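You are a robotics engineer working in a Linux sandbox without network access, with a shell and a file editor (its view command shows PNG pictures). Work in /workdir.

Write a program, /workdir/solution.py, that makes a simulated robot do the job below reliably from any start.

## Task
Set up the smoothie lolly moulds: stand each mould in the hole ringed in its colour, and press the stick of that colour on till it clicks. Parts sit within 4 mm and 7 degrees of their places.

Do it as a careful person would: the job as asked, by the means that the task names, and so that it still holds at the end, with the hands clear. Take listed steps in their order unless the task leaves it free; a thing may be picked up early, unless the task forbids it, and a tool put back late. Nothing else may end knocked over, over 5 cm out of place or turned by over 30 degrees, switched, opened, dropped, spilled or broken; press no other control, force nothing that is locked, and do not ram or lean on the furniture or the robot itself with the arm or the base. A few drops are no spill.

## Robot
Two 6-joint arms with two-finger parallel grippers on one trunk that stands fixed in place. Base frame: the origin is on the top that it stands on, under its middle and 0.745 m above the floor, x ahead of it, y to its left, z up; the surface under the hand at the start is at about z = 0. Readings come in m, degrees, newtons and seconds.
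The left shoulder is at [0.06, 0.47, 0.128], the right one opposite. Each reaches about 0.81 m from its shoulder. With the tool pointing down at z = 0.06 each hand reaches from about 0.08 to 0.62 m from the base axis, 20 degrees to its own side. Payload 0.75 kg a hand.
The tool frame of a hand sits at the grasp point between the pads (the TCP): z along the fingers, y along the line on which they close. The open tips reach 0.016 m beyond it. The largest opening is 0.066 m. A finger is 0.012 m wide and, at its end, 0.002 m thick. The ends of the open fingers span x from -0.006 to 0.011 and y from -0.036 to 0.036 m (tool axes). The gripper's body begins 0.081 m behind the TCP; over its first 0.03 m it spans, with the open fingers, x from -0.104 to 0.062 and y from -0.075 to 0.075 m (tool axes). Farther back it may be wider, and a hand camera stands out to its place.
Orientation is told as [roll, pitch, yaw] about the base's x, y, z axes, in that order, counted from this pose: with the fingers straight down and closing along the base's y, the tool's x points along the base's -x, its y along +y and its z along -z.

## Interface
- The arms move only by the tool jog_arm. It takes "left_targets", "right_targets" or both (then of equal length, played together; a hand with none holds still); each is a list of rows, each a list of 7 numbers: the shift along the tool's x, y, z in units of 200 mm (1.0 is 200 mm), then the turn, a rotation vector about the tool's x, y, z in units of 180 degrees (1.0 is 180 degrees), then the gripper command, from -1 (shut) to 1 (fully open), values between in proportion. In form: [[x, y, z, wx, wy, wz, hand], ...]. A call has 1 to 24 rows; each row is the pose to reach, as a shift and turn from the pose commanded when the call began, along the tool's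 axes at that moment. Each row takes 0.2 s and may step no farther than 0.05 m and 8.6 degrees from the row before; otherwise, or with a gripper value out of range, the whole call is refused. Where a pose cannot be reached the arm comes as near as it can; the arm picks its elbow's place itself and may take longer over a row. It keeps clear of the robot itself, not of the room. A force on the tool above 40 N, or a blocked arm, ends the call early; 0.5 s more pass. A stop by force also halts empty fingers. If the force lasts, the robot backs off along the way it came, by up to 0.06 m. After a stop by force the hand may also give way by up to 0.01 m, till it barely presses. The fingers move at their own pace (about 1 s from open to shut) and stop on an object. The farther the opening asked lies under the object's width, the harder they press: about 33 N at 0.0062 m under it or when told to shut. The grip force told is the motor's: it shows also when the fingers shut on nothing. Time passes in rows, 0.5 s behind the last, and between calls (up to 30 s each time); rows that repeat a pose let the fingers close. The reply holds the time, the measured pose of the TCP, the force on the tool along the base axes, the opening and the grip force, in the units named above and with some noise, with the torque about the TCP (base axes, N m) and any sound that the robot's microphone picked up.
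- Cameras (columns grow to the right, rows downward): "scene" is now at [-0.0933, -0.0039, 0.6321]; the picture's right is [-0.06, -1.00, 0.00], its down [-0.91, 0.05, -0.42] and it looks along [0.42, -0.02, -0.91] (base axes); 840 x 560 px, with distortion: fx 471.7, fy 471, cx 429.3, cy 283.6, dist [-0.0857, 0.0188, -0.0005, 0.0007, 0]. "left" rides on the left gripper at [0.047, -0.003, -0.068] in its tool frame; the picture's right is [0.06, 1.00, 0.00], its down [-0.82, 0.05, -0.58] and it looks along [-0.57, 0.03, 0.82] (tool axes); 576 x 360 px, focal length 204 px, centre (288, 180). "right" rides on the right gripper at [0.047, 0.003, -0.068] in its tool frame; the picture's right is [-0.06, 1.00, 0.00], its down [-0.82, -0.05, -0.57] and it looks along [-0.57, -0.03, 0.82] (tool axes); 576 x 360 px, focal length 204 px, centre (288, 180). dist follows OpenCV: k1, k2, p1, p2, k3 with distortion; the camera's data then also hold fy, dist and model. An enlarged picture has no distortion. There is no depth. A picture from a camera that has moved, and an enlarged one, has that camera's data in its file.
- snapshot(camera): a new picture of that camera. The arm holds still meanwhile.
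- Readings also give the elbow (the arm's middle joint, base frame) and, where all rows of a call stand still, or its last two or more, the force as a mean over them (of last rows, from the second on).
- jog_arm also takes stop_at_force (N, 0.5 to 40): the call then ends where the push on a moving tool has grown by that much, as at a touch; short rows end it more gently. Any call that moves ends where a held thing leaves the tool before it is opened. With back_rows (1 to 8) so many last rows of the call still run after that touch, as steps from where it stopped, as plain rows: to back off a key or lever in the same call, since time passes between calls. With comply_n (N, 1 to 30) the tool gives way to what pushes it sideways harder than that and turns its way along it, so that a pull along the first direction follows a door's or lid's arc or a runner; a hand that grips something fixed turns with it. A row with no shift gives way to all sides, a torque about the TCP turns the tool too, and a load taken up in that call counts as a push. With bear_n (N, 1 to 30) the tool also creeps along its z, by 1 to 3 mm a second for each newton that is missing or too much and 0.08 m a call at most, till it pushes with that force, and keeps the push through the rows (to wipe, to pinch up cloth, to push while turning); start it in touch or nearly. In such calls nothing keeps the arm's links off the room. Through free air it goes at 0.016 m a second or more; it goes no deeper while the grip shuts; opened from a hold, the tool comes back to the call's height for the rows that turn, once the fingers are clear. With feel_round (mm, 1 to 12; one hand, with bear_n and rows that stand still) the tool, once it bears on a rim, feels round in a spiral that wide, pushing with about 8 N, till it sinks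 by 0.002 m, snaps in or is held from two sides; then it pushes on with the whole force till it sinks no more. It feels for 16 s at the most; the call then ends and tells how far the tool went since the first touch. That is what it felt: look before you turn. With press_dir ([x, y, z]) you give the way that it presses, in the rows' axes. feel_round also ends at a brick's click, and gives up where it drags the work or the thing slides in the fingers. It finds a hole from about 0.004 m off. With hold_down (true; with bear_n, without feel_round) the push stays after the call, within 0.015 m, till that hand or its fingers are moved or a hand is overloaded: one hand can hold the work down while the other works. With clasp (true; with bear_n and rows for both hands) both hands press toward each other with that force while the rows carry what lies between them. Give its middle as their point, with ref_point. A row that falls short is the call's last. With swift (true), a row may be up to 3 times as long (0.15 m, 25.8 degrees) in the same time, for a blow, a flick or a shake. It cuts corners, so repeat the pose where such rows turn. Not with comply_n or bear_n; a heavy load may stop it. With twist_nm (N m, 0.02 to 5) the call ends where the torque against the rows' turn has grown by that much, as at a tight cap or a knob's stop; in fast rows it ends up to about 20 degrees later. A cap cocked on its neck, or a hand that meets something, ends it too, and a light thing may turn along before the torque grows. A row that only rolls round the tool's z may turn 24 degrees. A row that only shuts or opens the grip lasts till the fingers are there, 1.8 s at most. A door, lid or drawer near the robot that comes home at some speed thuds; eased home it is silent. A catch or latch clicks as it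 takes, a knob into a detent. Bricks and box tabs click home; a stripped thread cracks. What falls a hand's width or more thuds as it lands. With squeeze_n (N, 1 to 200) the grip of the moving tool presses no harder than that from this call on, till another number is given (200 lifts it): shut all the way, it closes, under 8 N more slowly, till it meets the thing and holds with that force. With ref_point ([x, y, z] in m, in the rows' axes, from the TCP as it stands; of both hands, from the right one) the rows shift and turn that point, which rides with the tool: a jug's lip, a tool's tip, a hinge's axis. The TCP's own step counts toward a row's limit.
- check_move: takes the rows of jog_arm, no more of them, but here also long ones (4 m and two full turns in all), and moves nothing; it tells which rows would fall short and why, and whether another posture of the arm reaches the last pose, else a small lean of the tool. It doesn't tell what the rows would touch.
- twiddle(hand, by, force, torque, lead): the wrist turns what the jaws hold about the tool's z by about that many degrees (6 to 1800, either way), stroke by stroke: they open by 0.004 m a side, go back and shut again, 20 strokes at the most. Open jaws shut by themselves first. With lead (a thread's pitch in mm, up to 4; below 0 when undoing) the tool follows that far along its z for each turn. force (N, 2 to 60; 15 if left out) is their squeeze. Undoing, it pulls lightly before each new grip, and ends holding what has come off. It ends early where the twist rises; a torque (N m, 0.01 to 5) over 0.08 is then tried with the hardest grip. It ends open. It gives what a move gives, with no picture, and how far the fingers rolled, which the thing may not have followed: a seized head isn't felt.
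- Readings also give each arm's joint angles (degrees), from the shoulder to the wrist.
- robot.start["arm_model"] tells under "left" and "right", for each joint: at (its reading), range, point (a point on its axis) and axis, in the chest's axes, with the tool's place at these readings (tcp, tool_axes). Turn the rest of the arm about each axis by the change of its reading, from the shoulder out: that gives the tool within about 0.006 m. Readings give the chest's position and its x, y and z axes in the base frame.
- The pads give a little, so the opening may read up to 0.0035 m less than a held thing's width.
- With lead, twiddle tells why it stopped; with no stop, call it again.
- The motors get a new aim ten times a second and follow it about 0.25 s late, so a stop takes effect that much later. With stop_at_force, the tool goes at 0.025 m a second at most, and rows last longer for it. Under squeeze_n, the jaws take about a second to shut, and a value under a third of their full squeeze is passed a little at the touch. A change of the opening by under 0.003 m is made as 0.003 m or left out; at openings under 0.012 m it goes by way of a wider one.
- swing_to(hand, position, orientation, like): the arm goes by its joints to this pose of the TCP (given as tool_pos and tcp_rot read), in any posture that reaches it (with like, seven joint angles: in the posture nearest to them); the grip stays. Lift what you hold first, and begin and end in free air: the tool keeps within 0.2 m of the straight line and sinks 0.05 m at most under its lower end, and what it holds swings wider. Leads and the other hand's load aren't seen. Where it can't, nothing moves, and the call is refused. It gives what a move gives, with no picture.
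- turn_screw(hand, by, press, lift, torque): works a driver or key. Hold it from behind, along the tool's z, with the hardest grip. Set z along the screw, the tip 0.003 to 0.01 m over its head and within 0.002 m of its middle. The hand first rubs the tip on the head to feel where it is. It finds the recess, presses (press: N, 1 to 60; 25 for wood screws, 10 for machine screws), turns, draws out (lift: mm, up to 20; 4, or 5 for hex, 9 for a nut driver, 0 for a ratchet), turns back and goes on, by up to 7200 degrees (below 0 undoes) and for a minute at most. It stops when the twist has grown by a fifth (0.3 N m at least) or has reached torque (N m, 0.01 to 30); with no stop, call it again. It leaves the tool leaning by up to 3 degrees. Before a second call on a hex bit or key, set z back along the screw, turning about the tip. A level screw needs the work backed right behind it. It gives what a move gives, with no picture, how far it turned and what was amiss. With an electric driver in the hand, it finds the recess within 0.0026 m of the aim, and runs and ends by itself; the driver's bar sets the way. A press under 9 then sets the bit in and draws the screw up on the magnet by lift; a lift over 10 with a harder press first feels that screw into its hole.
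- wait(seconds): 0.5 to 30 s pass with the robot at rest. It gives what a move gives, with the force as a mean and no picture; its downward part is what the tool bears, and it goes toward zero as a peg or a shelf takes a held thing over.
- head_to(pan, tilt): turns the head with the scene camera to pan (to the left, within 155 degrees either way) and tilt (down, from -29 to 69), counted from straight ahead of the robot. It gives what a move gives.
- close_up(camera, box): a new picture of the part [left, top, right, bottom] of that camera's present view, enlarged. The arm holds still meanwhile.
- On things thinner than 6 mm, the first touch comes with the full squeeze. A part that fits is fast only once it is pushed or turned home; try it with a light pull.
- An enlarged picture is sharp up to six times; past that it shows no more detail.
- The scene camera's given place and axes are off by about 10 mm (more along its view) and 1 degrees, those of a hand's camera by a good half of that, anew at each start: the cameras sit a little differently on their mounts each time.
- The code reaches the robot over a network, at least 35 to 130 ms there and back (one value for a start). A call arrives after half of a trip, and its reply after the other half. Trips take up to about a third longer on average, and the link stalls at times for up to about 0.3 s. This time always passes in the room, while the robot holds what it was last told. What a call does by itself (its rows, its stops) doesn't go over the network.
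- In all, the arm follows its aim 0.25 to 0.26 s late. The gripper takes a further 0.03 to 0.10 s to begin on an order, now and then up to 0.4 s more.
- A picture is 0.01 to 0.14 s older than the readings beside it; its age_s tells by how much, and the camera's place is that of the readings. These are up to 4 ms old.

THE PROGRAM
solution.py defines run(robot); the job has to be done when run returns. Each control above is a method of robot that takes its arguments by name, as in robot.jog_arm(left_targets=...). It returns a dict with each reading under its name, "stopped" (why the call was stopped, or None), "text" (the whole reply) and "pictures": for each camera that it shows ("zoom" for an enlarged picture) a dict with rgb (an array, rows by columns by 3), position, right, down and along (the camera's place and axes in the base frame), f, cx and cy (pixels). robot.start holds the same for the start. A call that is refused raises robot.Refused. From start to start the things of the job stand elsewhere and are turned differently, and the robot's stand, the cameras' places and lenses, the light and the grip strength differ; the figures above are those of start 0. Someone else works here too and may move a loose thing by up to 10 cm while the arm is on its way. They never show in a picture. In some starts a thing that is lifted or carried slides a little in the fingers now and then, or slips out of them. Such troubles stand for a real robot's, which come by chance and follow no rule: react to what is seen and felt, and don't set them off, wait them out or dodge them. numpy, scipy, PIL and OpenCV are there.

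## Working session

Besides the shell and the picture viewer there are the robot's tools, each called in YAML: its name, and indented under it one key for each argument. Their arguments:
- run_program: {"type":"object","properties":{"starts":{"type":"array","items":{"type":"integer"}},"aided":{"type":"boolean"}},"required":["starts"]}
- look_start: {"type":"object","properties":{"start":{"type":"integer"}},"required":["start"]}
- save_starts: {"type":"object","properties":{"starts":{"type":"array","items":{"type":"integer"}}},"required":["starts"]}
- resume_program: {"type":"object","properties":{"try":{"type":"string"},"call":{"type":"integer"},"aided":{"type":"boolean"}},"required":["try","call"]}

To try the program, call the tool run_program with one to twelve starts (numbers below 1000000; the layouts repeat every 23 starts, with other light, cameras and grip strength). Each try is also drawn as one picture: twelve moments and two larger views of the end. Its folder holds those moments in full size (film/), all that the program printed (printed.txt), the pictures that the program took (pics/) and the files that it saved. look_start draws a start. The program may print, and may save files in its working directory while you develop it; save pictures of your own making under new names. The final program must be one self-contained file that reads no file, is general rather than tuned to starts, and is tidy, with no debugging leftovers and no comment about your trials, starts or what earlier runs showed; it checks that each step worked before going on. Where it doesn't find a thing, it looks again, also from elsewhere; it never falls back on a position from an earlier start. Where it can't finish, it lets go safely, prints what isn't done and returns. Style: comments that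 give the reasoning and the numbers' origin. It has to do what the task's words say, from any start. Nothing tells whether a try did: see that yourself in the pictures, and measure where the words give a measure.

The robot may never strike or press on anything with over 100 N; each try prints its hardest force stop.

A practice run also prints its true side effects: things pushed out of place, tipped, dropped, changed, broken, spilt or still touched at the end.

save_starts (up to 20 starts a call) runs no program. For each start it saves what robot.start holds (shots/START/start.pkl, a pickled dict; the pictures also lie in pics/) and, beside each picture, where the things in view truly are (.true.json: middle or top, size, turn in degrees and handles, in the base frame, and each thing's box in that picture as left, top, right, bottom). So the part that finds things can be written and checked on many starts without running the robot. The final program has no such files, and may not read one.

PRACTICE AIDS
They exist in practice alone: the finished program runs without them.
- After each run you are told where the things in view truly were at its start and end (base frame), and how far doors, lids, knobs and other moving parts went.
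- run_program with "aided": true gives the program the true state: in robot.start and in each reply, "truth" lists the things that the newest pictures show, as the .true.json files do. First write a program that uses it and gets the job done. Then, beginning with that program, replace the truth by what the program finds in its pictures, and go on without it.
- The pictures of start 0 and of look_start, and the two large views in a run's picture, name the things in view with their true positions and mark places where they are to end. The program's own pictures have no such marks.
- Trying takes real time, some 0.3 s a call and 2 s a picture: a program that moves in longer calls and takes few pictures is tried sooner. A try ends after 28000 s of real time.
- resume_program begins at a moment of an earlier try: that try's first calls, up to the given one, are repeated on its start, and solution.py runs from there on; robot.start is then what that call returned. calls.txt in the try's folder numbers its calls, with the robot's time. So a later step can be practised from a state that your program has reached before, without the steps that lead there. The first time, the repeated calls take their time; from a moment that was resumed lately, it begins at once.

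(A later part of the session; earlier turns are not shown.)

```bash
cd /workdir; cat src/h_job.py src/i_job.py
```

```text
# --------------------------------------------------------------------------
# Taking a part and setting it down, with a look before every close move.
# --------------------------------------------------------------------------

PUSHES = range(6, 31, 4)  # push fits go home under 6 to 30 N


def pinch_point(hold):
    """The point on a held part's axis that is nearest to the middle of the pads."""
    return hold[:3, 3] + hold[:3, 2] * ((PAD - hold[:3, 3]) @ hold[:3, 2])


class Handler(Planner):
    """The steps of the job for one arm. Each raises a Setback if its check fails."""

    def __init__(self, arm, scene):
        super().__init__(arm, scene)
        self.origin = None  # where the held part was taken

    def park(self):
        """Out of the head's view of the work, and out of the other arm's way."""
        arm = self.arm
        pose = frame(aimed(0), (0.30, math.copysign(0.50, arm.shoulder[1]), 0.27))
        if np.linalg.norm(arm.pose[:3, 3] - pose[:3, 3]) > 0.03:
            if self.scene.stand is None:
                arm.glide(pose, 0.025)
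            else:
                self.travel(pose)

    def calibrate(self):
        """Looks at the rings from several postures, to learn how far the arm's readings are off."""
        arm, stand = self.arm, self.scene.stand
        arm.aim_opening = FULL_OPENING
        arm.set_errors(np.zeros(18))
        views, sightings = [], []
        for joints in self.view_poses(7):
            arm.follow(self.route(joints))
            views.append(arm.look())
            if len(views) == 1:
                arm.find_mount(views)
            view, screens = arm.seen_from(views[-1], arm.pose), self.scene.screens(stand)
            start = slide_onto(view, stand, stand.pose, (), 0.05)[0]
            rough = fit([view], stand, stand.pose, (6, 6, 0.03, 0.03), start=start, reach=0.016)
            view.pose = stand.pose @ inverse(rough.pose) @ view.pose
            if rough.good(0.3):
                stand.read_colours(view, stand.pose)
            found = fit([view], stand, stand.pose, (6, 6, 0.03, 0.03), screens, reach=0.004)
            dbg("sight", arm.side, rough, found)
            if found.good(0.6, 50):
                # The joints' play adds about 0.1 degrees and 0.4 mm to what the picture leaves open.
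                doubt = np.linalg.inv(found.information) + np.diag([math.radians(0.1) ** 2] * 3 + [0.0004 ** 2] * 3)
                camera = stand.pose @ inverse(found.pose) @ view.pose
                sightings.append((arm.joints, camera, np.linalg.inv(np.linalg.cholesky(doubt)), stand.pose[:3, 3]))
                arm.calibrate(sightings)
        if not arm.find_mount(views) or len(sightings) < 4:
            raise Setback(f"the {arm.side} hand's camera did not see enough")
        misses = arm.calibrate(sightings)
        dbg("calibrated", arm.side, misses, arm.errors, (arm.mount - arm.told_mount)[:3, 3] * 1000)
        if np.median(misses) > 3:
            raise Setback(f"the {arm.side} hand's pictures do not agree")

    def search(self):
        """Looks down from the hand, here and there, for the parts that the head does not see."""
        arm, scene = self.arm, self.scene
        side = math.copysign(1, arm.shoulder[1])
        # An arc round the left arm's foot, mirrored for the right one.
        arc = (0.25, 0.1, -60), (0.1, 0.15, -90), (0.38, 0.25, -20), (0.38, 0.55, 20), (0.15, 0.72, 70)
        for x, y, heading in arc:
            joints = arm.solve(frame(aimed(side * heading, 20), (x, side * y, 0.26)))
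            if scene.missing() and joints is not None and self.clearance(joints, FULL_OPENING) > 0.025:
                arm.aim_opening = FULL_OPENING
                arm.follow(self.route(joints))
                scene.locate_missing(Camera(arm.look))

    def spot(self, part, lean=1.0):
        """Finds a resting part in a picture from the hand, near where it is expected."""
        view, screens = self.arm.look(), self.scene.screens(part)
        starts = part.pose, slide_onto(view, part, part.pose, screens, 0.012)[0]
        found = max((fit([view], part, part.pose, (lean, 12, 0.008, 0.002), screens, start) for start in starts),
                    key=lambda found: found.quality)
        dbg("spot", part, found)
        part.doubted = not found.good(0.5, 30) and not found.good(0.85, 15)  # a leaning hand sees just its near end
        if part.doubted:
            raise Setback(f"the {part} is not where it was expected")
        part.pose = found.pose

    def check_hold(self, view):
        """Measures how the part sits in the fingers. They leave it free to slide and to swing between the pads."""
        arm, part, tool = self.arm, self.arm.held, self.arm.pose
        if arm.has_lost():
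            raise Setback(f"the {part} slipped out of the fingers")
        shape, screens, pivot = Pinched(part, arm.hold), self.scene.screens(part), pinch_point(arm.hold)
        best = fit([view], shape, tool @ arm.hold, (1.5, 1, 0.003, 0.003), screens, reach=0.005)
        # What was taken lying may swing by a quarter turn, till it hangs straight down.
        for enough, swings in ((0.85, (0, 8, 18, 30)), (0.65, (42, 54, 66, 78, 90))):
            if best.good(enough):
                break
            moved = []
            for degrees, slide in itertools.product({*swings, *np.negative(swings)}, np.linspace(-0.012, 0.012, 5)):
                swung = tool @ frame(turn([0, math.radians(degrees), 0]), pivot) @ frame(None, -pivot) @ arm.hold
                moved.append(fit([view], shape, raised(swung, slide), (4, 2, 0.005, 0.005), screens, reach=0.005))
            # The known hold is given up only for one that fits clearly better, and not just by hiding more of the part.
            better = [found for found in moved if found.good(best.quality + 0.15, max(1.15 * best.count, 30))]
            best = max(better or [best], key=lambda found: found.quality)
        dbg("hold", part, best, inverse(tool) @ best.pose)
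        if not best.good(0.4):  # a stick loses up to half its outline against a mould of the same colour
            raise Setback(f"the {part} does not sit right in the fingers")
        arm.hold = self.flat_on_pads(part, inverse(tool) @ best.pose)
        part.pose = tool @ arm.hold

    def flat_on_pads(self, part, hold):
        """The hold with a handle turned till its faces lie on the pads; the opening tells which two."""
        if part.kind == "mould" or self.arm.held_width <= TRAY_HEIGHT:
            return hold
        face = hold[:3, int(self.arm.opening > sum(HANDLE_HALF) - 0.0015)]
        return hold @ frame(yawed((angle_about(hold[:3, 2], face, np.array([0.0, 1.0, 0.0])) + 90) % 180 - 90))

    def closed_on(self, part):
        """The hold that the fingers give as they shut: they centre the part between them."""
        hold = self.flat_on_pads(part, inverse(self.arm.pose) @ part.pose)
        return shifted(hold, [0, -pinch_point(hold)[1], 0])

    def rise(self, height):
        """Straight up by that much, or as far as the arm reaches. A move after a push may end low and is repeated."""
        arm, parts = self.arm, self.scene.parts()
        top = raised(arm.pose, height)
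        for _ in range(2):
            for short in np.arange(0, top[2, 3] - arm.pose[2, 3] - 0.006, 0.01):
                path = arm.line(arm.pose, arm.joints, raised(top, -short), 0.01)
                if path and min(self.clearance(joints, arm.opening, parts) for joints in path[-3:]) > -0.002:
                    arm.follow(path)
                    break

    def take(self, part, grasp):
        """Looks twice on the way down, grips, and checks the opening and then the hold."""
        arm, hold = self.arm, inverse(grasp.pose) @ part.pose
        arm.aim_opening = grasp.width + TAKING_GAP
        self.travel(raised(grasp.pose, PICK_RISE))
        self.spot(part)
        arm.glide(raised(part.pose @ inverse(hold), PICK_RISE / 2), 0.01)
        self.spot(part)
        pose = part.pose @ inverse(hold)
        arm.settle(raised(pose, PICK_RISE / 2), level=0.0012, height=0.01)
        arm.glide(pose, 0.01, tolerance=0.008)
        arm.settle(pose, level=0.0012, height=0.0012)
        dbg("at grasp", (pose - arm.pose)[:3, 3] * 1000)
        # A mould's thin collar is spared; anywhere else the full grip is needed to keep a part from swinging.
        arm.grip(SHUT, squeeze_n=20 if grasp.width > 2 * NECK_RADIUS else 200)
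        dbg("gripped", arm.opening, arm.link.reading[arm.side + "_finger_force"])
        # The pads give, and a mould's collar does too: the opening reads up to 5 mm less than the width.
        arm.held_width = grasp.width
        if not -0.009 < arm.opening - grasp.width < 0.005 or arm.has_lost():
            arm.grip(grasp.width + TAKING_GAP)
            raise Setback(f"the fingers missed the {part}")
        self.origin = Goal(part, part.pose, PICK_RISE)
        arm.held, arm.hold = part, self.closed_on(part)
        # What lay goes higher, so that it clears the standing moulds even if it swings and hangs down.
        self.rise(PICK_RISE + MOULD_LENGTH * (tilt_of(part.pose) > 45))
        self.check_hold(arm.look())

    def aim(self, goal, planned):
        """The tool's pose, near the planned one, that puts the held part at its goal.

        Both are measured in one picture, so that the errors of arm and camera cancel.
        """
        arm, view, target, place = self.arm, self.arm.look(), goal.into, goal.pose[:3, 3]
        self.check_hold(view)
        if target is not None:
            found = fit([view], target, target.pose, (0.5, 0.5, 0.003, 0.002), self.scene.screens(target), reach=0.005)
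            dbg("goal", target, found)
            if found.good(0.45, 20):
                place = apply(found.pose @ inverse(target.pose), place)
            elif found.sought >= 40:
                raise Setback(f"the place for the {goal.part} is not as expected")
        would_be = planned @ arm.hold
        return frame(swing(would_be[:3, 2], goal.pose[:3, 2]) @ would_be[:3, :3], place) @ inverse(arm.hold)

    def bring_over(self, goal):
        """Carries the held part to above its goal, and plans anew if it has swung by over 10 degrees on the way."""
        for _ in range(3):
            planned = goal.release(self, self.arm.held_width, self.arm.hold)[1]
            if planned is None:
                break
            self.travel(raised(planned, goal.rise))
            pose = self.aim(goal, planned)
            if angle_between((planned @ self.arm.hold)[:3, 2], goal.pose[:3, 2]) < 10:
                return pose
        raise Setback(f"the {goal.part} cannot be set down there as it sits in the fingers")

    def put(self, goal):
        """Sets the held part on its goal, lets go, and checks from above that it has stayed there."""
        arm, part, pose = self.arm, goal.part, self.bring_over(goal)
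        arm.settle(raised(pose, goal.rise - 0.004), apply(arm.hold, [0, 0, part.bounds[0, 2]]), 0.001, 0.003)
        dbg("over goal", (raised(pose, goal.rise - 0.004) - arm.pose)[:3, 3] * 1000)
        if isinstance(goal.into, Mould):
            self.press(goal, pose)
            part = arm.held = self.scene.join(goal.into, part)
        else:
            self.lower(goal, pose)
        self.let_go()
        # It may have slid in the fingers since the last look, but it has come to rest on its goal all the same.
        part.pose = frame(swing(part.pose[:3, 2], goal.pose[:3, 2]) @ part.pose[:3, :3], goal.pose[:3, 3])
        self.spot(part, lean=3.0)

    def lower(self, goal, pose):
        """Down to 1 mm over the goal: the last look comes when the part's end is already in its hole."""
        arm, part = self.arm, goal.part
        if goal.into is not None:
            arm.glide(raised(pose, 0.02), 0.008, tolerance=0.008)
            pose = self.aim(goal, pose)
            if part.pose[2, 3] > goal.pose[2, 3] + 0.03:
                raise Setback(f"the {part} caught on the edge of its hole")
            arm.settle(raised(pose, 0.02), apply(arm.hold, [0, 0, -0.06]), 0.0007, 0.003)
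        arm.glide(raised(pose, 0.002), 0.006, tolerance=0.008)
        arm.settle(raised(pose, 0.001), apply(arm.hold, part.middle), 0.001, 0.001, 3)
        dbg("set down", (raised(pose, 0.001) - arm.pose)[:3, 3] * 1000)

    def press(self, goal, pose):
        """Brings the plug to the mouth and bears down till it snaps; if it does not, lifts it and aims anew."""
        arm = self.arm
        arm.link.heard.clear()
        for feel in ({}, {}, {"feel_round": 3}):
            arm.glide(raised(pose, 0.035), 0.008, tolerance=0.008)
            pose = self.aim(goal, pose)
            arm.settle(raised(pose, PLUG_DEPTH + 0.004), arm.hold[:3, 3], 0.0005, 0.0015)
            arm.glide(raised(pose, 0.004), 0.002)
            dbg("entered", (arm.pose - pose)[:3, 3] * 1000)
            arm.bear(PUSHES[0], **feel)
            dbg("pressed", PUSHES[0], (arm.pose - pose)[:3, 3] * 1000, arm.link.heard)
            # More force is tried only on a plug that is in the mouth.
            # The soft wrist gives way sideways and would tilt the mould, so each push steers back.
            for force in PUSHES[1:]:
                if "snap" not in arm.link.heard and arm.pose[2, 3] - pose[2, 3] < PLUG_DEPTH - 0.002:
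                    arm.bear(force, over=pose)
                    dbg("pressed", force, (arm.pose - pose)[:3, 3] * 1000, arm.link.heard)
            arm.ease_off()
            if "snap" in arm.link.heard:
                return
        raise Setback(f"the {goal.part} did not click")

    def let_go(self):
        """Opens the fingers and lifts them well over the part before anything moves sideways."""
        arm = self.arm
        arm.held.pose = arm.pose @ arm.hold
        arm.held = None
        arm.grip(arm.held_width + LEAVING_GAP)
        self.rise(0.06)

    def back_off(self):
        """Up, till the fingers and their load are over the tallest thing."""
        arm = self.arm
        if arm.held:
            arm.link.call("wait", seconds=1)  # the time that the fingers take to shut if they are empty
            if arm.has_lost():
                arm.held.pose, arm.held = None, None
        points = np.vstack([[[0, 0, 0.016]]] + ([apply(arm.hold, np.vstack(arm.held.pieces))] if arm.held else []))
        self.rise(STAND_FLOOR + MOULD_LENGTH + HANDLE_TOP + 0.02 - apply(arm.pose, points)[:, 2].min())

    def set_aside(self):
        """Puts the held part back where it was, or else on the nearest free spot."""
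        arm, part = self.arm, self.arm.held
        self.check_hold(arm.look())
        spots = sorted(spare_goals(self.scene, part), key=lambda goal: goal.distance(arm.pose))
        for goal in [self.origin] + spots[:150]:
            if goal.is_free(self.scene) and goal.release(self, arm.held_width, arm.hold)[0] < LAST_RESORT:
                return self.put(goal)
        raise Setback(f"there is no place to put the {part} down")

    def lay_down(self):
        """The last resort: opens the fingers with their load just over a free spot."""
        arm, part = self.arm, self.arm.held
        depth = max(arm.pose[2, 3] - apply(arm.pose @ arm.hold, np.vstack(part.pieces))[:, 2].min(), 0.02)
        points = sorted(self.scene.free_ground(part, 0.05), key=lambda point: np.linalg.norm(point - arm.pose[:3, 3]))
        for point, yaw in itertools.product(points, (0, 45, -45, 90, -90)):
            pose = frame(yawed(yaw) @ arm.pose[:3, :3], point + UP * (depth + 0.005))
            if self.column(pose, 0.05, arm.held_width + LEAVING_GAP, (part,)) < LAST_RESORT:
                self.travel(raised(pose, 0.05))
                arm.glide(pose, 0.008)
                break
        self.let_go()
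        part.pose = None


# --------------------------------------------------------------------------
# The job.
# --------------------------------------------------------------------------

# A fit to a picture that shows nothing ends in one of the latter two.
TROUBLES = (Setback, ValueError, cv2.error)
# The job needs two rounds, and a part one or two carries; the rest is for setbacks, without going on for ever.
MOST_ROUNDS, MOST_CARRIES, MOST_SEARCHES = 20, 8, 3


class Job:
    """Decides which part comes next and which arm takes it."""

    def __init__(self, robot):
        self.link = Link(robot)
        arms = [Arm(self.link, side) for side in ("left", "right")]
        self.scene = Scene(self.link, arms)
        self.handlers = [Handler(arm, self.scene) for arm in arms]
        self.head = robot.start["head pan, tilt"]
        self.carries = collections.Counter()
        self.searches = 0

    def in_place(self, mould):
        """The task's 4 mm at the mouth, where a lean shows most, and its 7 degrees less one for the fit's doubt."""
        if mould.pose is None:
            return False
        return np.linalg.norm((mould.pose - seat(self.scene, mould).pose)[:3, 3]) < 0.004 and tilt_of(mould.pose) < 6

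    def to_do(self):
        """Moulds before sticks and the back row first, as on the leaflet; in a row, the far end first.

        So a hand that has to lean never reaches over what it has already set down.
        """
        scene = self.scene
        for parts in ([mould for mould in scene.moulds.values() if not self.in_place(mould)],
                      [stick for stick in scene.sticks.values() if self.in_place(scene.moulds[stick.colour])]):
            parts = [part for part in parts if part.pose is not None and self.carries[part] < MOST_CARRIES]
            side = np.sign(sum(part.pose[1, 3] - scene.stand.pose[1, 3] for part in parts))
            parts.sort(key=lambda part: (COLOURS.index(part.colour) // 3, side * seat(scene, part).pose[1, 3]))
            yield from parts

    def plan(self, part):
        """The grasp and the goal: the part's seat, or else a spot from which that is easier with a new grasp."""
        goal, now = seat(self.scene, part), part.pose
        options = sorted((grasp for grasp in grasps(self.handlers, part) if grasp.check() < math.inf),
                         key=lambda grasp: grasp.cost)
        if not options or not goal.is_free(self.scene):
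            return None, None
        best = goal.best_carry(options) + (goal,)
        between = frame(None, (now[:3, 3] + goal.pose[:3, 3]) / 2)
        # A second carry has its own risks, counted as 3. The longer the search, the less it asks for.
        for count, spot in enumerate(sorted(spare_goals(self.scene, part), key=lambda spot: spot.distance(between))):
            if best[0] < max(8, options[0].cost + 6) + count / 100:
                break
            first, grasp = spot.best_carry(options[:12], best[0] - 3)
            if grasp:
                part.pose = spot.pose
                second = goal.best_carry(grasps(self.handlers, part), best[0] - 3 - first)[0]
                part.pose = now
                best = min(best, (first + 3 + second, grasp, spot), key=lambda entry: entry[0])
        return best[1:]

    def carry_next(self):
        """Takes the job one part further; False if there is nothing more that can be done."""
        for part in self.to_do():
            grasp, goal = self.plan(part)
            if grasp:
                break
        else:
            return False
        handler = grasp.planner
        self.make_room_for(handler)
        dbg("carry", part, handler.arm.side, grasp.cost, grasp.pose, goal.pose)
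        self.carries[part] += 1
        try:
            handler.take(part, grasp)
            handler.put(goal)
        except Setback:
            part.failures[grasp.name] += 1
            raise
        return True

    def clear_hands(self):
        """Puts down whatever is held, as gently as can be, and takes both hands out of the head's view."""
        for handler in self.handlers:
            for way in (handler.set_aside, handler.lay_down):
                handler.back_off()
                if handler.arm.held:
                    try:
                        way()
                    except TROUBLES as setback:
                        dbg("SETBACK", setback)
                        print(setback)
        for handler in self.handlers:
            handler.park()

    def calibrate(self):
        """Both arms, while the rings are still free. It holds only if the stand has stayed where it was."""
        for handler in self.handlers:
            if not handler.arm.calibrated:
                handler.calibrate()
                handler.park()
                if self.scene.track_stand(Camera(self.scene.head_picture)) > 0.002:
                    raise Setback("the stand has been moved")
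                handler.arm.calibrated = True

    def look_round(self, find):
        """Turns the head to each side and ahead till the search succeeds, and then back."""
        pan, tilt = self.head
        for left, up in ((35, 5), (-35, 5), (0, 20), (80, 0), (-80, 0)):
            self.link.call("head_to", pan=pan + left, tilt=tilt - up)
            if find(Camera(self.scene.head_picture)):
                break
        self.link.call("head_to", pan=pan, tilt=tilt)

    def search(self):
        """A part that has not been found may be in any move's way, so it is sought before the work goes on."""
        self.searches += 1
        self.look_round(self.scene.locate_missing)
        for handler in self.handlers:
            handler.search()
            handler.park()

    def make_room_for(self, handler):
        for other in self.handlers:
            if other is not handler:
                other.park()

    def work(self):
        """Each round begins with free hands and a fresh look, so the last one checks the finished work."""
        for _ in range(MOST_ROUNDS):
            try:
                self.clear_hands()
                if self.scene.stand is None and not self.scene.level_on_stand(Camera(self.scene.head_picture)):
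                    self.look_round(self.scene.level_on_stand)
                    if self.scene.stand is None:
                        return
                self.scene.survey()
                self.calibrate()
                if self.scene.missing() and self.searches < MOST_SEARCHES:
                    self.search()
                if not self.carry_next():
                    return
                while self.carry_next():
                    pass
            except TROUBLES as setback:
                dbg("SETBACK", setback)
                print(setback)
        self.clear_hands()

    def not_done(self):
        moulds = [mould for mould in self.scene.moulds.values() if not self.in_place(mould)]
        return [str(part) for part in moulds + list(self.scene.sticks.values())]


def run(robot):
    """Does the job, and prints what is not done."""
    job = Job(robot)
    try:
        job.work()
    except TROUBLES as setback:
        print(setback)
    left = job.not_done()
    print("Not done: " + ", ".join(left) if left else "All six moulds stand in their holes, their sticks clicked on.")
```

View /workdir/runs/032_start5003/film/06_262s.png

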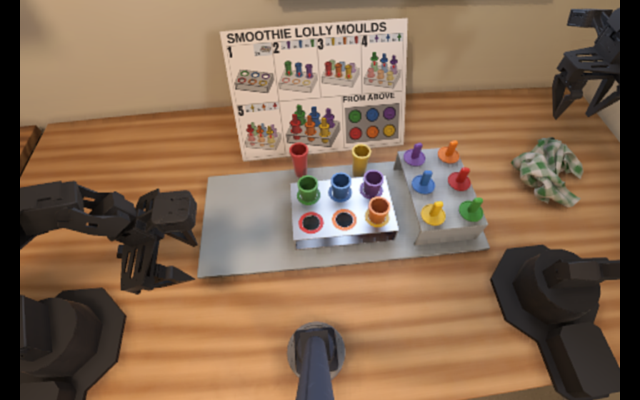

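```bash
cd /workdir; sed -n 95,175p runs/032_start5003/calls.txt | tr '\n' ';'; echo; ls runs/032_start5003/pics | grep png | tr '\n' ' '
```

```text
95 173.2 s jog_arm;96 174.2 s jog_arm;97 175.2 s jog_arm;98 176.1 s jog_arm;99 178.4 s jog_arm;100 180.6 s jog_arm;101 180.7 s snapshot;102 184.9 s jog_arm;103 184.9 s snapshot;104 186.6 s jog_arm;105 186.7 s snapshot;106 188.3 s jog_arm;107 190.8 s jog_arm;108 193.2 s jog_arm;109 193.3 s snapshot;110 197.9 s jog_arm;111 198.0 s snapshot;112 199.9 s jog_arm;113 200.0 s snapshot;114 201.1 s jog_arm;115 202.0 s jog_arm;116 203.6 s jog_arm;117 204.6 s jog_arm;118 205.6 s jog_arm;119 206.6 s jog_arm;120 208.0 s jog_arm;121 210.2 s jog_arm;122 210.2 s snapshot;123 216.1 s jog_arm;124 217.5 s jog_arm;125 217.5 s snapshot;126 219.2 s jog_arm;127 219.3 s snapshot;128 220.3 s jog_arm;129 221.9 s jog_arm;130 222.9 s jog_arm;131 225.4 s jog_arm;132 227.8 s jog_arm;133 227.8 s snapshot;134 236.2 s jog_arm;135 236.3 s snapshot;136 238.3 s jog_arm;137 239.3 s jog_arm;138 240.3 s jog_arm;139 241.3 s jog_arm;140 242.3 s jog_arm;141 244.1 s jog_arm;142 244.2 s snapshot;143 247.9 s jog_arm;144 248.9 s jog_arm;145 250.3 s jog_arm;146 251.3 s jog_arm;147 253.1 s jog_arm;148 255.3 s jog_arm;149 255.3 s snapshot;150 261.1 s jog_arm;151 262.1 s jog_arm;152 262.2 s snapshot;153 263.9 s jog_arm;154 268.5 s jog_arm;155 268.5 s snapshot;156 268.6 s close_up;157 268.9 s close_up;158 269.1 s close_up;159 269.3 s close_up;160 269.4 s close_up;161 269.6 s close_up;162 269.8 s close_up;163 270.0 s close_up;164 270.1 s close_up;165 270.2 s close_up;166 270.4 s close_up;167 270.5 s close_up;168 270.6 s close_up;169 270.7 s close_up;170 274.5 s close_up;171 279.9 s jog_arm;172 279.9 s snapshot;173 281.6 s jog_arm;174 281.7 s snapshot;175 283.3 s jog_arm;
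000_left.png 000_right.png 000_scene.png 004_scene.png 005_zoom.png 006_scene.png 007_zoom.png 008_zoom.png 009_zoom.png 010_zoom.png 012_zoom.png 013_zoom.png 015_zoom.png 016_zoom.png 017_zoom.png 019_zoom.png 020_zoom.png 021_zoom.png 023_zoom.png 026_left.png 030_left.png 033_left.png 035_left.png 038_left.png 040_left.png 043_left.png 046_scene.png 047_zoom.png 050_right.png 054_right.png 056_right.png 059_right.png 061_right.png 064_right.png 066_right.png 070_scene.png 071_zoom.png 073_left.png 076_left.png 083_left.png 087_left.png 091_left.png 099_left.png 102_left.png 104_left.png 111_left.png 113_left.png 115_left.png 124_left.png 127_left.png 129_left.png 133_left.png 136_left.png 138_left.png 148_left.png 151_left.png 153_left.png 160_left.png 163_left.png 170_left.png 178_left.png 182_left.png 185_scene.png 186_zoom.png 187_zoom.png 188_zoom.png 189_zoom.png 190_zoom.png 191_zoom.png 192_zoom.png 193_zoom.png 194_zoom.png 195_zoom.png 196_zoom.png 197_zoom.png 198_zoom.png 199_zoom.png 200_zoom.png 202_right.png 204_right.png 210_right.png 212_right.png 218_right.png 228_right.png 230_right.png 232_right.png 240_right.png 242_right.png 247_right.png 257_right.png 269_right.png 271_right.png 276_right.png 279_right.png 283_right.png 295_right.png 297_right.png 299_right.png 305_right.png 307_right.png 311_right.png 320_right.png 322_right.png 324_right.png 329_right.png 331_right.png 339_right.png 350_right.png 353_right.png 355_right.png 362_right.png 364_right.png 366_right.png 378_right.png 380_right.png 382_right.png 387_right.png 389_right.png 396_right.png 407_right.png 409_right.png 411_right.png 417_right.png 419_right.png 426_right.png 440_right.png 457_right.png 473_right.png 475_right.png 481_right.png 484_scene.png 485_zoom.png 486_zoom.png 487_zoom.png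 488_zoom.png 489_zoom.png 490_zoom.png 491_zoom.png 492_zoom.png 493_zoom.png 494_zoom.png 496_right.png 498_right.png 502_right.png 504_right.png 507_right.png 517_right.png 520_right.png 522_right.png 527_right.png 529_right.png 531_right.png 542_right.png 544_scene.png 545_zoom.png 546_zoom.png 547_zoom.png 548_zoom.png 549_zoom.png 550_zoom.png 551_zoom.png 
```

```bash
cd /workdir; cat > /tmp/mont.py <<'E'
import sys, cv2, numpy as np
out=sys.argv[1]; d=sys.argv[2]; names=sys.argv[3:]
ims=[]
for n in names:
    im=cv2.imread(f"{d}/{n}.png"); im=cv2.resize(im,(480,300)); cv2.putText(im,n,(5,20),0,0.7,(0,255,255),2); ims.append(im)
while len(ims)%3: ims.append(np.zeros_like(ims[0]))
cv2.imwrite(out,np.vstack([np.hstack(ims[i:i+3]) for i in range(0,len(ims),3)]))
E
python3 /tmp/mont.py /tmp/m.png runs/032_start5003/pics 148_left 151_left 153_left 160_left 163_left 170_left 178_left 182_left 185_scene 202_right 204_right 210_right; grep -n "def spare_goals" -A32 src/g_plan.py
```

```text
311:def spare_goals(scene, part):
312-    """Places where a part can wait for a new grasp: free sockets for a stick, free ground for a mould."""
313-    if part.kind == "stick":
314-        goals = [Goal(part, frame(scene.board.pose[:3, :3] @ yawed(yaw), socket), BLADE_DEPTH + 0.012)
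315-                 for yaw in (0, 90, 30, -30, 60, -60) for socket in scene.sockets]
316-        goals = [goal for goal in goals if goal.is_free(scene)]
317-    else:
318-        goals = [Goal(part, frame(None, point + UP * MOULD_LENGTH), 0.03) for point in scene.free_ground(part, 0.025)]
319-    if tilt_of(part.pose) > 45:
320-        # What lies may be laid down again, turned so that an arm can stand it up.
321-        tilt, height = min(part.rests, key=lambda rest: abs(rest[0] - tilt_of(part.pose)))
322-        level = yawed(-heading_of(part.pose, 2)) @ part.pose[:3, :3]
323-        level = swing(level[:, 2], turn([0, math.radians(tilt), 0])[:, 2]) @ level
324-        size = (part.bounds[1, 2] - part.bounds[0, 2]) / 2 + 0.007
325-        for point, heading in itertools.product(list(scene.free_ground(part, size))[::2], range(0, 360, 45)):
326-            rot = yawed(heading) @ level
327-            goals.append(Goal(part, frame(rot, point + UP * height - rot @ part.bounds.mean(axis=0) * [1, 1, 0]), 0.03))
328-    return goals
```

View /tmp/m.png

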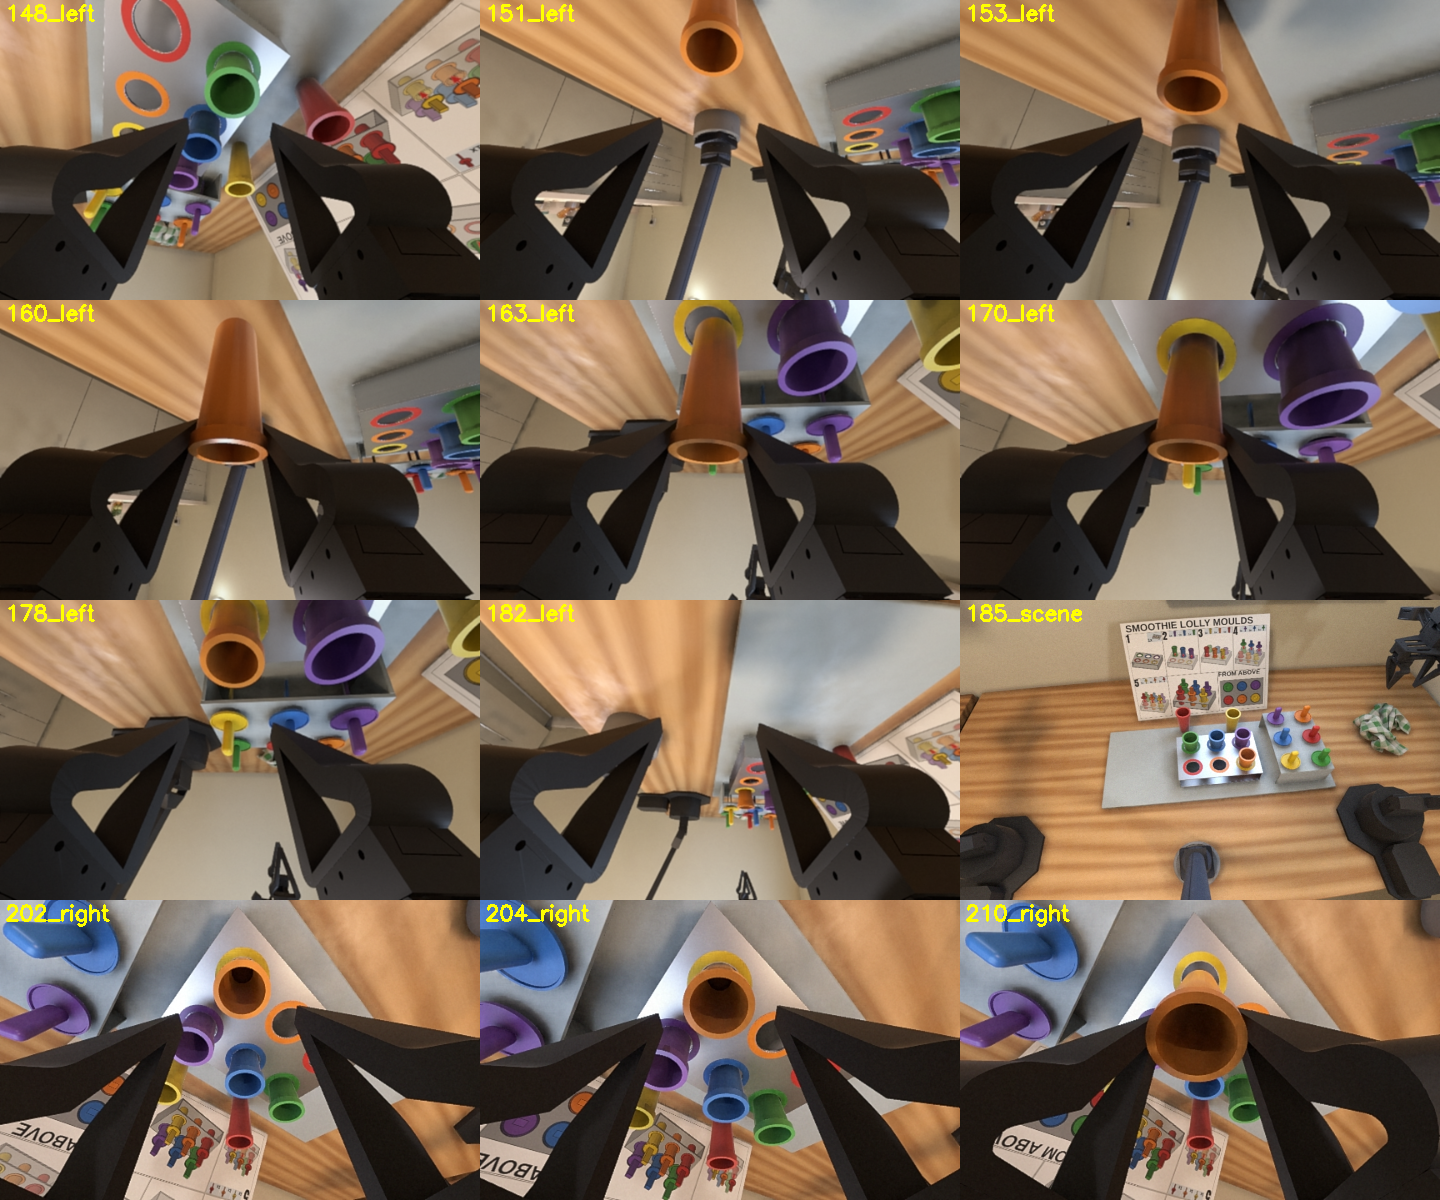

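```bash
cd /workdir; cat src/f_scene.py
```

```text
# --------------------------------------------------------------------------
# Where everything is, from the camera on the head.
# --------------------------------------------------------------------------

def heading_of(pose, axis=0):
    return math.degrees(math.atan2(pose[1, axis], pose[0, axis]))


def tilt_of(pose):
    return angle_between(pose[:3, 2], UP)


def stand_guesses(view, count=6):
    """Rough poses of the stand, the best first: where a plan of the table shows rings on the grid of the holes."""
    cell, yaws = 0.003, range(-90, 90, 3)
    xs, ys = np.arange(0.0, 0.6, cell), np.arange(-0.45, 0.45, cell)  # where both arms reach
    plan = np.stack(np.meshgrid(xs, ys, STAND_TOP, indexing="ij"), -1)[:, :, 0]
    pixels, shown = view.project(plan), view.shows(plan)
    radius = np.hypot(*np.mgrid[-11:12, -11:12]) * cell
    band, outside, inside = (radius > 0.019) & (radius < 0.0245), (radius > 0.028) & (radius < 0.033), radius < 0.014
    kernel = band / band.sum() - outside / outside.sum() - inside / inside.sum()
    rings = np.max([cv2.filter2D(view.sample(colour, pixels) * shown, -1, kernel) for colour in COLOURS], axis=0)
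    # Six pale rings are to count for more than three bright ones, and glare may hide one.
    glare = cv2.filter2D(view.sample("glare", pixels) * shown, -1, band / band.sum())
    rings = cv2.dilate(np.maximum(np.sqrt(rings.clip(0)), 0.15 * glare), np.ones((3, 3)))
    grids = [np.rint(HOLES @ yawed(yaw).T / cell).astype(int) for yaw in yaws]
    totals = np.array([sum(np.roll(rings, -step[:2], (0, 1)) for step in grid) for grid in grids])
    for _ in range(count):
        best, row, column = np.unravel_index(totals.argmax(), totals.shape)
        yield frame(yawed(yaws[best]), plan[row, column])
        totals[:, np.linalg.norm(plan - plan[row, column], axis=2) < 0.03] = 0


def patches_of(view, colour, count=14):
    """The middles of the part-sized patches that have more of a colour than their surroundings."""
    strength = view.map(colour)
    blobs = cv2.GaussianBlur(strength, (0, 0), 8) - cv2.GaussianBlur(strength, (0, 0), 20)
    rows, columns = np.nonzero((blobs >= cv2.dilate(blobs, np.ones((21, 21)))) & (blobs > 0.03))
    return np.c_[columns, rows][np.argsort(-blobs[rows, columns])[:count]]


def levelling(stand_pose, camera):
    """The least move of the camera that makes the stand level at its true height."""
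    tip = frame(None, camera) @ frame(swing(stand_pose[:3, 2], UP)) @ frame(None, -camera)
    ray = (tip @ stand_pose)[:3, 3] - camera
    return frame(None, ray * (STAND_TOP - (tip @ stand_pose)[2, 3]) / ray[2]) @ tip


class Camera:
    """A camera that stands still for a while: its whole view, and enlarged pictures of parts of it."""

    def __init__(self, take):
        self.take, self.whole = take, take(None)

    def around(self, point, radius=0.09):
        """An enlarged picture of what is within the radius of a point."""
        whole = self.whole
        size = np.array([whole.width, whole.height])
        half = radius * whole.focal[0] / np.linalg.norm(point - whole.pose[:3, 3]) * size / size[1]
        half = np.minimum(half, size / 2 - 1)
        middle = np.clip(whole.project(point), half + 1, size - half - 1)
        return self.take(np.r_[middle - half, middle + half])


class Scene:
    """The things' poses, in a base frame that is levelled on the stand."""

    def __init__(self, link, arms):
        self.link = link
        self.correction = np.eye(4)  # from the scene camera's told pose to its true one
        self.stand = self.board = self.leaflet = self.rack = None
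        self.sockets = []  # where sticks hung in the rack
        self.moulds = {colour: Mould(colour) for colour in COLOURS}
        self.sticks = {colour: Stick(colour) for colour in COLOURS}
        # The head's mast leans back from its foot at the origin; each arm stands on a plate and a turret.
        self.robot_parts = [Post(frame(turn([0, -0.15, 0])), 0.04, 0.7), Post(np.eye(4), 0.06, 0.07)]
        self.feet = [arm.shoulder * [1, 1, 0] for arm in arms]
        for foot in self.feet:
            self.robot_parts += [Post(frame(None, foot), 0.115, 0.025), Post(frame(None, foot), 0.075, 0.16)]

    def parts(self):
        return [part for part in [*self.moulds.values(), *self.sticks.values()] if part.pose is not None]

    def solids(self, but=()):
        things = [self.stand, self.board, self.leaflet, self.rack] + self.parts()
        return [thing for thing in things if thing is not None and thing not in but]

    def screens(self, thing):
        """What can hide a thing. The board never does, and the leaflet's face is flat."""
        return self.solids((thing, self.board))

    def missing(self):
        return [part for part in [*self.sticks.values(), *self.moulds.values()] if part.pose is None]

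    def join(self, mould, stick):
        """From the click on, the two are one thing."""
        del self.sticks[stick.colour]
        self.moulds[mould.colour] = Lolly(mould, stick)
        return self.moulds[mould.colour]

    def head_picture(self, box):
        view = self.link.picture("scene", box)
        view.pose = view.told @ self.correction
        return view

    def level_on_stand(self, camera):
        """Finds the stand. Its rings give the camera's true tilt and height, which its mount leaves in doubt."""
        tries = []
        for guess in stand_guesses(camera.whole):
            stand, view = Stand(guess), camera.around(guess[:3, 3], 0.10)
            stand.read_colours(view, guess)
            start = slide_onto(view, stand, guess, (), 0.012)[0]
            tries.append((fit([view], stand, guess, (3, 5, 0.02, 0.03), start=start, reach=0.008), stand, view))
            dbg("guess", guess, tries[-1][0])
            if tries[-1][0].good(0.85, 200):
                break
        # A guess that is off by one hole still fits four rings of the six.
        found, stand, view = max(tries, key=lambda entry: entry[0].count * entry[0].quality)
        if not found.good(0.5, 200):
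            return False
        move = levelling(found.pose, view.pose[:3, 3])
        self.correction = inverse(view.told) @ move @ view.pose
        camera.whole.pose = camera.whole.told @ self.correction
        stand.pose = move @ found.pose
        self.stand = stand
        self.find_sheets(camera.whole)
        return True

    def track_stand(self, camera):
        """Finds the stand again and tells how far it has been moved. What stands in it has gone along."""
        stand, was = self.stand, self.stand.pose
        group = [stand] + [part for part in self.parts() if self.over(stand, part.pose[:3, 3])]
        places = [inverse(was) @ thing.pose for thing in group]

        def move_to(pose):
            for thing, place in zip(group, places):
                thing.pose = squared(pose @ place)

        def guesses():
            yield was
            view = camera.whole
            move_to(was)
            look = Outline(was, [edge for thing in group
                                 for edge in visible_edges(view, thing, thing.pose, self.screens(thing))])
            steps = np.linspace(-0.1, 0.1, 5)  # someone may move a loose thing by 10 cm
            slid = [slide_onto(view, look, was @ frame(yawed(yaw), (x, y, 0)), (), 0.028)
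                    for x in steps for y in steps for yaw in range(-30, 31, 6)]
            for pose, _ in sorted(slid, key=lambda entry: -entry[1])[:3]:
                yield self.dropped_to(view, pose, STAND_TOP)

        for guess in guesses():
            move_to(guess)
            view = camera.around(guess[:3, 3], 0.11)
            for reach in (0.006, 0.003):
                found = fit([view], stand, stand.pose, (0.01, 3, 0.005, 0.00001), self.screens(stand), reach=reach)
                move_to(found.pose)
            dbg("stand", found, (stand.pose - was)[:3, 3] * 1000)
            if found.good(0.5, 80):
                return np.abs(apply(stand.pose, stand.bounds) - apply(was, stand.bounds)).max()
        move_to(was)
        raise Setback("the stand was not found again")

    def find_sheets(self, view):
        """The board that the stand is on, and the leaflet that leans back behind it."""
        under = frame(self.stand.pose[:3, :3], self.stand.pose[:3, 3] * [1, 1, 0])
        lean = turn([0, math.radians(LEAFLET_LEAN), 0])
        beneath = [frame(None, (x, y, 0)) for x in (-0.03, 0.03) for y in (-0.12, -0.06, 0, 0.06, 0.12)]
        behind = [frame(lean, (x, y, 0)) for x in (0.18, 0.22) for y in np.arange(-0.2, 0.21, 0.04)]
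        for name, make, offsets in (("board", board_at, beneath), ("leaflet", leaflet_at, behind)):
            sheet, hiding = make(None), self.solids((self.board, self.leaflet))
            slid = [slide_onto(view, sheet, under @ offset, hiding, 0.028) for offset in offsets]
            fits = [fit([view], sheet, self.dropped_to(view, pose, 0.0), (0.2, 4, 0.02, 0.0005), hiding, reach=0.02)
                    for pose, _ in sorted(slid, key=lambda entry: -entry[1])[:3]]
            best = max(fits, key=lambda found: found.count)
            if best.good(0.3, 40):
                setattr(self, name, make(best.pose))
            elif getattr(self, name) is None:
                # Unseen, it is taken to fill all the room that was searched for it.
                sheet = make(under @ offsets[0] @ frame(None, (0, -offsets[0][1, 3], 0)))
                sheet.bounds[:, 1] += offsets[0][1, 3], offsets[-1][1, 3]
                setattr(self, name, sheet)

    @staticmethod
    def dropped_to(view, pose, height):
        """The pose moved along its line of sight to that height."""
        camera = view.pose[:3, 3]
        return frame(pose[:3, :3], camera + (pose[:3, 3] - camera) * (height - camera[2]) / (pose[2, 3] - camera[2]))

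    def over(self, block, point, margin=0.0):
        """Whether a point is above a level block's top, grown by the margin."""
        local = apply(inverse(block.pose), point)[:2]
        return (local > block.bounds[0, :2] - margin).all() and (local < block.bounds[1, :2] + margin).all()

    def can_rest(self, part, pose, ground, doubt=0.0):
        """Whether there is something at that height to bear the part, if its place is known to the doubt."""
        point = apply(pose, part.middle)
        upright = tilt_of(pose) < 30
        if upright and part.kind == "stick":
            if ground == RACK_TOP:
                return self.over(self.board, point, doubt) and not self.over(self.stand, point, 0.01 - doubt)
            return ground > RACK_TOP and self.over(self.stand, point, doubt)
        if ground == 0.0:
            return not self.over(self.board, point, -doubt) and room(point[None], [self.leaflet])[0] > 0.005 - doubt
        if ground == BOARD_TOP:
            blocks = [block for block in (self.rack, self.stand) if block is not None]
            return self.over(self.board, point, doubt) and not any(self.over(b, point, -doubt) for b in blocks)
        if ground == STAND_FLOOR:
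            return upright and self.over(self.stand, point, doubt)
        block = {STAND_TOP: self.stand, RACK_TOP: self.rack}.get(ground)
        return block is not None and self.over(block, point, doubt)

    def free_ground(self, part, size):
        """Points on the board or the table with that much level room round them, where either arm may work."""
        others = self.solids((part, self.board)) + self.robot_parts
        for x, y in itertools.product(np.arange(-0.21, 0.151, 0.03), np.arange(-0.4, 0.561, 0.04)):
            point = apply(self.stand.pose, [x, y, -0.03])
            on_board = self.over(self.board, point, -size)
            level = on_board or not self.over(self.board, point, size)
            roomy = room(point[None], others, 0.1)[0] > size + 0.025  # the extra is for the open fingers
            # Nearer to its foot an arm is folded too tight to lean its hand.
            if level and roomy and min(np.linalg.norm(point - foot) for foot in self.feet) > 0.26:
                yield np.r_[point[:2], on_board * BOARD_TOP]

    def explain(self, view, part, pixel, seeds=()):
        """The best (merit, fit, ground) of a part, resting in any way, to the patch of its colour at that pixel."""
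        grounds = (0.0, BOARD_TOP, STAND_FLOOR, STAND_TOP, RACK_TOP, STAND_FLOOR + MOULD_LENGTH - PLUG_DEPTH / 2)
        screens, fits = self.screens(part), []

        def attempt(pose, ground):
            lean = 4 if ground == STAND_FLOOR else 1  # a hole leaves room for that
            found = fit([view], part, pose, (lean, 20, 0.008, 0.001), screens, reach=0.008)
            sunk = room(apply(found.pose, np.vstack(part.pieces[:2])), self.parts()).min() < -0.008
            if found.good(0.2, 10) and self.can_rest(part, found.pose, ground, 0.001) and not sunk:
                fits.append((self.merit(view, part, found.pose) * found.quality ** 3, found, ground))
                fits.sort(key=lambda entry: -entry[0])

        for _, found, ground in seeds:
            attempt(found.pose, ground)
        for (tilt, height), ground in itertools.product(part.rests, grounds):
            guesses = []
            for heading in range(0, 360, 24) if tilt else (heading_of(self.stand.pose),):
                rot = yawed(heading) @ turn([0, math.radians(tilt), 0])
                anchor = rot @ part.middle * (0.8 if tilt else 0.3)
                pose = frame(rot, view.point_at(pixel, ground + height + anchor[2]) - anchor)
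                if not self.can_rest(part, pose, ground, 0.02):
                    break
                slid, contrast = slide_onto(view, part, pose, screens, 0.035 if tilt else 0.025)
                guesses.append((contrast, self.dropped_to(view, slid, pose[2, 3])))
            for contrast, pose in sorted(guesses, key=lambda guess: -guess[0])[:2]:
                if contrast > 0.05:
                    attempt(pose, ground)
        # Of a part that lies, the long sides fit as well if it is slid along them or turned end for end.
        for merit, found, ground in fits[:2]:
            if merit > 0 and tilt_of(found.pose) > 45 and not fits[0][1].good(0.8):
                middle = frame(None, apply(found.pose, part.bounds.mean(axis=0)))
                along = unit(found.pose[:3, 2] * [1, 1, 0])
                for flip, shift in itertools.product((0, 180), (0, -0.012, 0.012, -0.024, 0.024)):
                    attempt(shifted(middle @ frame(yawed(flip)) @ inverse(middle) @ found.pose, along * shift), ground)
        return [entry for entry in fits if entry[0] > 0 and entry[1].good(0.35, 14)][:1]

    def merit(self, view, part, pose):
        """The length of outline that a pose shows, weighed by how much of the part's colour lies within."""
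        edges = visible_edges(view, part, pose, self.screens(part))
        pixels = np.vstack([view.project(edge.points) for edge in edges] or [np.zeros((1, 2))])
        inward = np.vstack([pixels + (pixels.mean(axis=0) - pixels) * share for share in (0.25, 0.5, 0.75)])
        return len(pixels) / view.scale(pose) * (view.sample(part.colour, inward).mean() - 0.3)

    def lodged(self, part, pose, doubt):
        """Whether a part at that pose touches something and sinks into nothing, give or take the doubt."""
        gaps = [min(room(points, self.solids((part,))).min(), points[:, 2].min())
                for points in (apply(pose, piece) for piece in part.pieces)]
        return min(gaps) < doubt and min(gaps[:2]) > -doubt  # a blade may be in a hole or under the rack

    def tumbled(self, view, part, pixel):
        """Like explain, for a part that has fallen and leans at any angle. Its apparent size tells its height."""
        screens, guesses, fits = self.screens(part), [], []
        for tilt, height in itertools.product(np.linspace(0, math.pi, 9), (0.035, 0.065, 0.1, 0.13)):
            for heading in np.linspace(0, 360, int(1 + 15 * math.sin(tilt)), endpoint=False):
                rot = yawed(heading) @ turn([0, tilt, 0])
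                pose = frame(rot, view.point_at(pixel, height) - rot @ part.middle)
                pose, contrast = slide_onto(view, part, pose, screens, 0.03)
                if contrast > 0.1 and self.lodged(part, pose, 0.025):
                    guesses.append((contrast * self.merit(view, part, pose), pose))
        for _, guess in sorted(guesses, key=lambda entry: -entry[0])[:10]:
            for spin in (0, 90) if part.kind == "stick" else (0,):
                found = fit([view], part, guess @ frame(yawed(spin)), (20, 20, 0.02, 0.02), screens, reach=0.008)
                found = fit([view], part, found.pose, (20, 20, 0.01, 0.01), screens, reach=0.005)
                if found.good(0.6, 60) and self.lodged(part, found.pose, 0.007):
                    fits.append((self.merit(view, part, found.pose) * found.quality ** 3, found))
        return sorted(fits, key=lambda entry: -entry[0])[:1]

    def locate(self, camera, part):
        """Finds a part anew: the whole picture suggests places, and enlarged pictures decide."""
        whole = camera.whole
        patches = patches_of(whole, part.colour)
        places = [entry for pixel in patches for entry in self.explain(whole, part, pixel)]
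        places.sort(key=lambda entry: -entry[0])

        def closer_looks():
            for rough in places[:3]:
                middle = apply(rough[1].pose, part.middle * 0.5)
                view = camera.around(middle)
                yield from self.explain(view, part, view.project(middle), [rough])
            points = [whole.point_at(pixel, 0.06) for pixel in patches] if self.rack is not None else []
            for point in [point for point in points if room(point[None], [self.leaflet])[0] > 0][:5]:
                view = camera.around(point)
                # With its added freedom it has to fit clearly better than a plain way of resting.
                yield from ((0.85 * merit, found) for merit, found in self.tumbled(view, part, view.project(point)))

        best = (0.003, None)  # a part in plain view has a merit of 0.01 to 0.05
        for entry in closer_looks():
            best = max(best, entry, key=lambda entry: entry[0])
            if best[1] and best[1].good(0.8, 60):
                break
        dbg("locate", part, best[1], best[0], len(places))
        if best[1] and best[1].good(0.55, 40):
            part.pose = best[1].pose

    def locate_missing(self, camera):
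        """Whether all parts are known now. A second pass helps one that is half hidden by a later find."""
        for _ in range(2):
            for part in self.missing():
                if part.kind != "stick":
                    self.find_rack()
                self.locate(camera, part)
        self.find_rack()
        return not self.missing()

    def find_rack(self):
        """The rack reaches a little beyond the sticks that hang in it."""
        poses = [stick.pose for stick in self.sticks.values() if stick.pose is not None]
        points = [pose[:3, 3] for pose in poses if tilt_of(pose) < 20 and not self.over(self.stand, pose[:3, 3])]
        if self.rack is None and len(points) >= 4:
            self.sockets, local = points, apply(inverse(self.board.pose), np.array(points))
            self.rack = Block(self.board.pose, np.r_[local.min(axis=0)[:2] - RACK_MARGIN, 0],
                              np.r_[local.max(axis=0)[:2] + RACK_MARGIN, RACK_TOP])

    def confirm(self, camera, part):
        """Forgets a part's pose if it is seen not to be there, or if it is hidden and a hand has missed it there."""
        view, screens = camera.around(part.pose[:3, 3]), self.screens(part)
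        found = fit([view], part, part.pose, (2.0, 5.0, 0.003, 0.001), screens, reach=0.004)
        if not found.good(0.7):
            leaning = fit([view], part, part.pose, (6.0, 5.0, 0.008, 0.001), screens, reach=0.009)
            found = max(found, leaning, key=lambda result: result.quality)
        dbg("confirm", part, found)
        if found.good(0.55, 30):
            # One picture from so far says little about height, so that is kept.
            part.pose = self.dropped_to(view, found.pose, part.pose[2, 3])
        elif found.sought >= 40 or part.doubted:
            part.pose = None

    def survey(self):
        """With the hands out of the way: finds what is not known yet or no longer where it was."""
        camera = Camera(self.head_picture)
        self.track_stand(camera)
        last = {part: part.pose for part in self.parts()}
        for part in last:
            self.confirm(camera, part)
        if self.rack is not None:
            # A stick that has fallen onto a part hides it, so sticks are sought before a part is given up.
            for stick in self.sticks.values():
                if stick.pose is None:
                    self.locate(camera, stick)
            for part in self.missing():
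                if part in last:
                    part.pose = last[part]
                    self.confirm(camera, part)
        self.locate_missing(camera)
```

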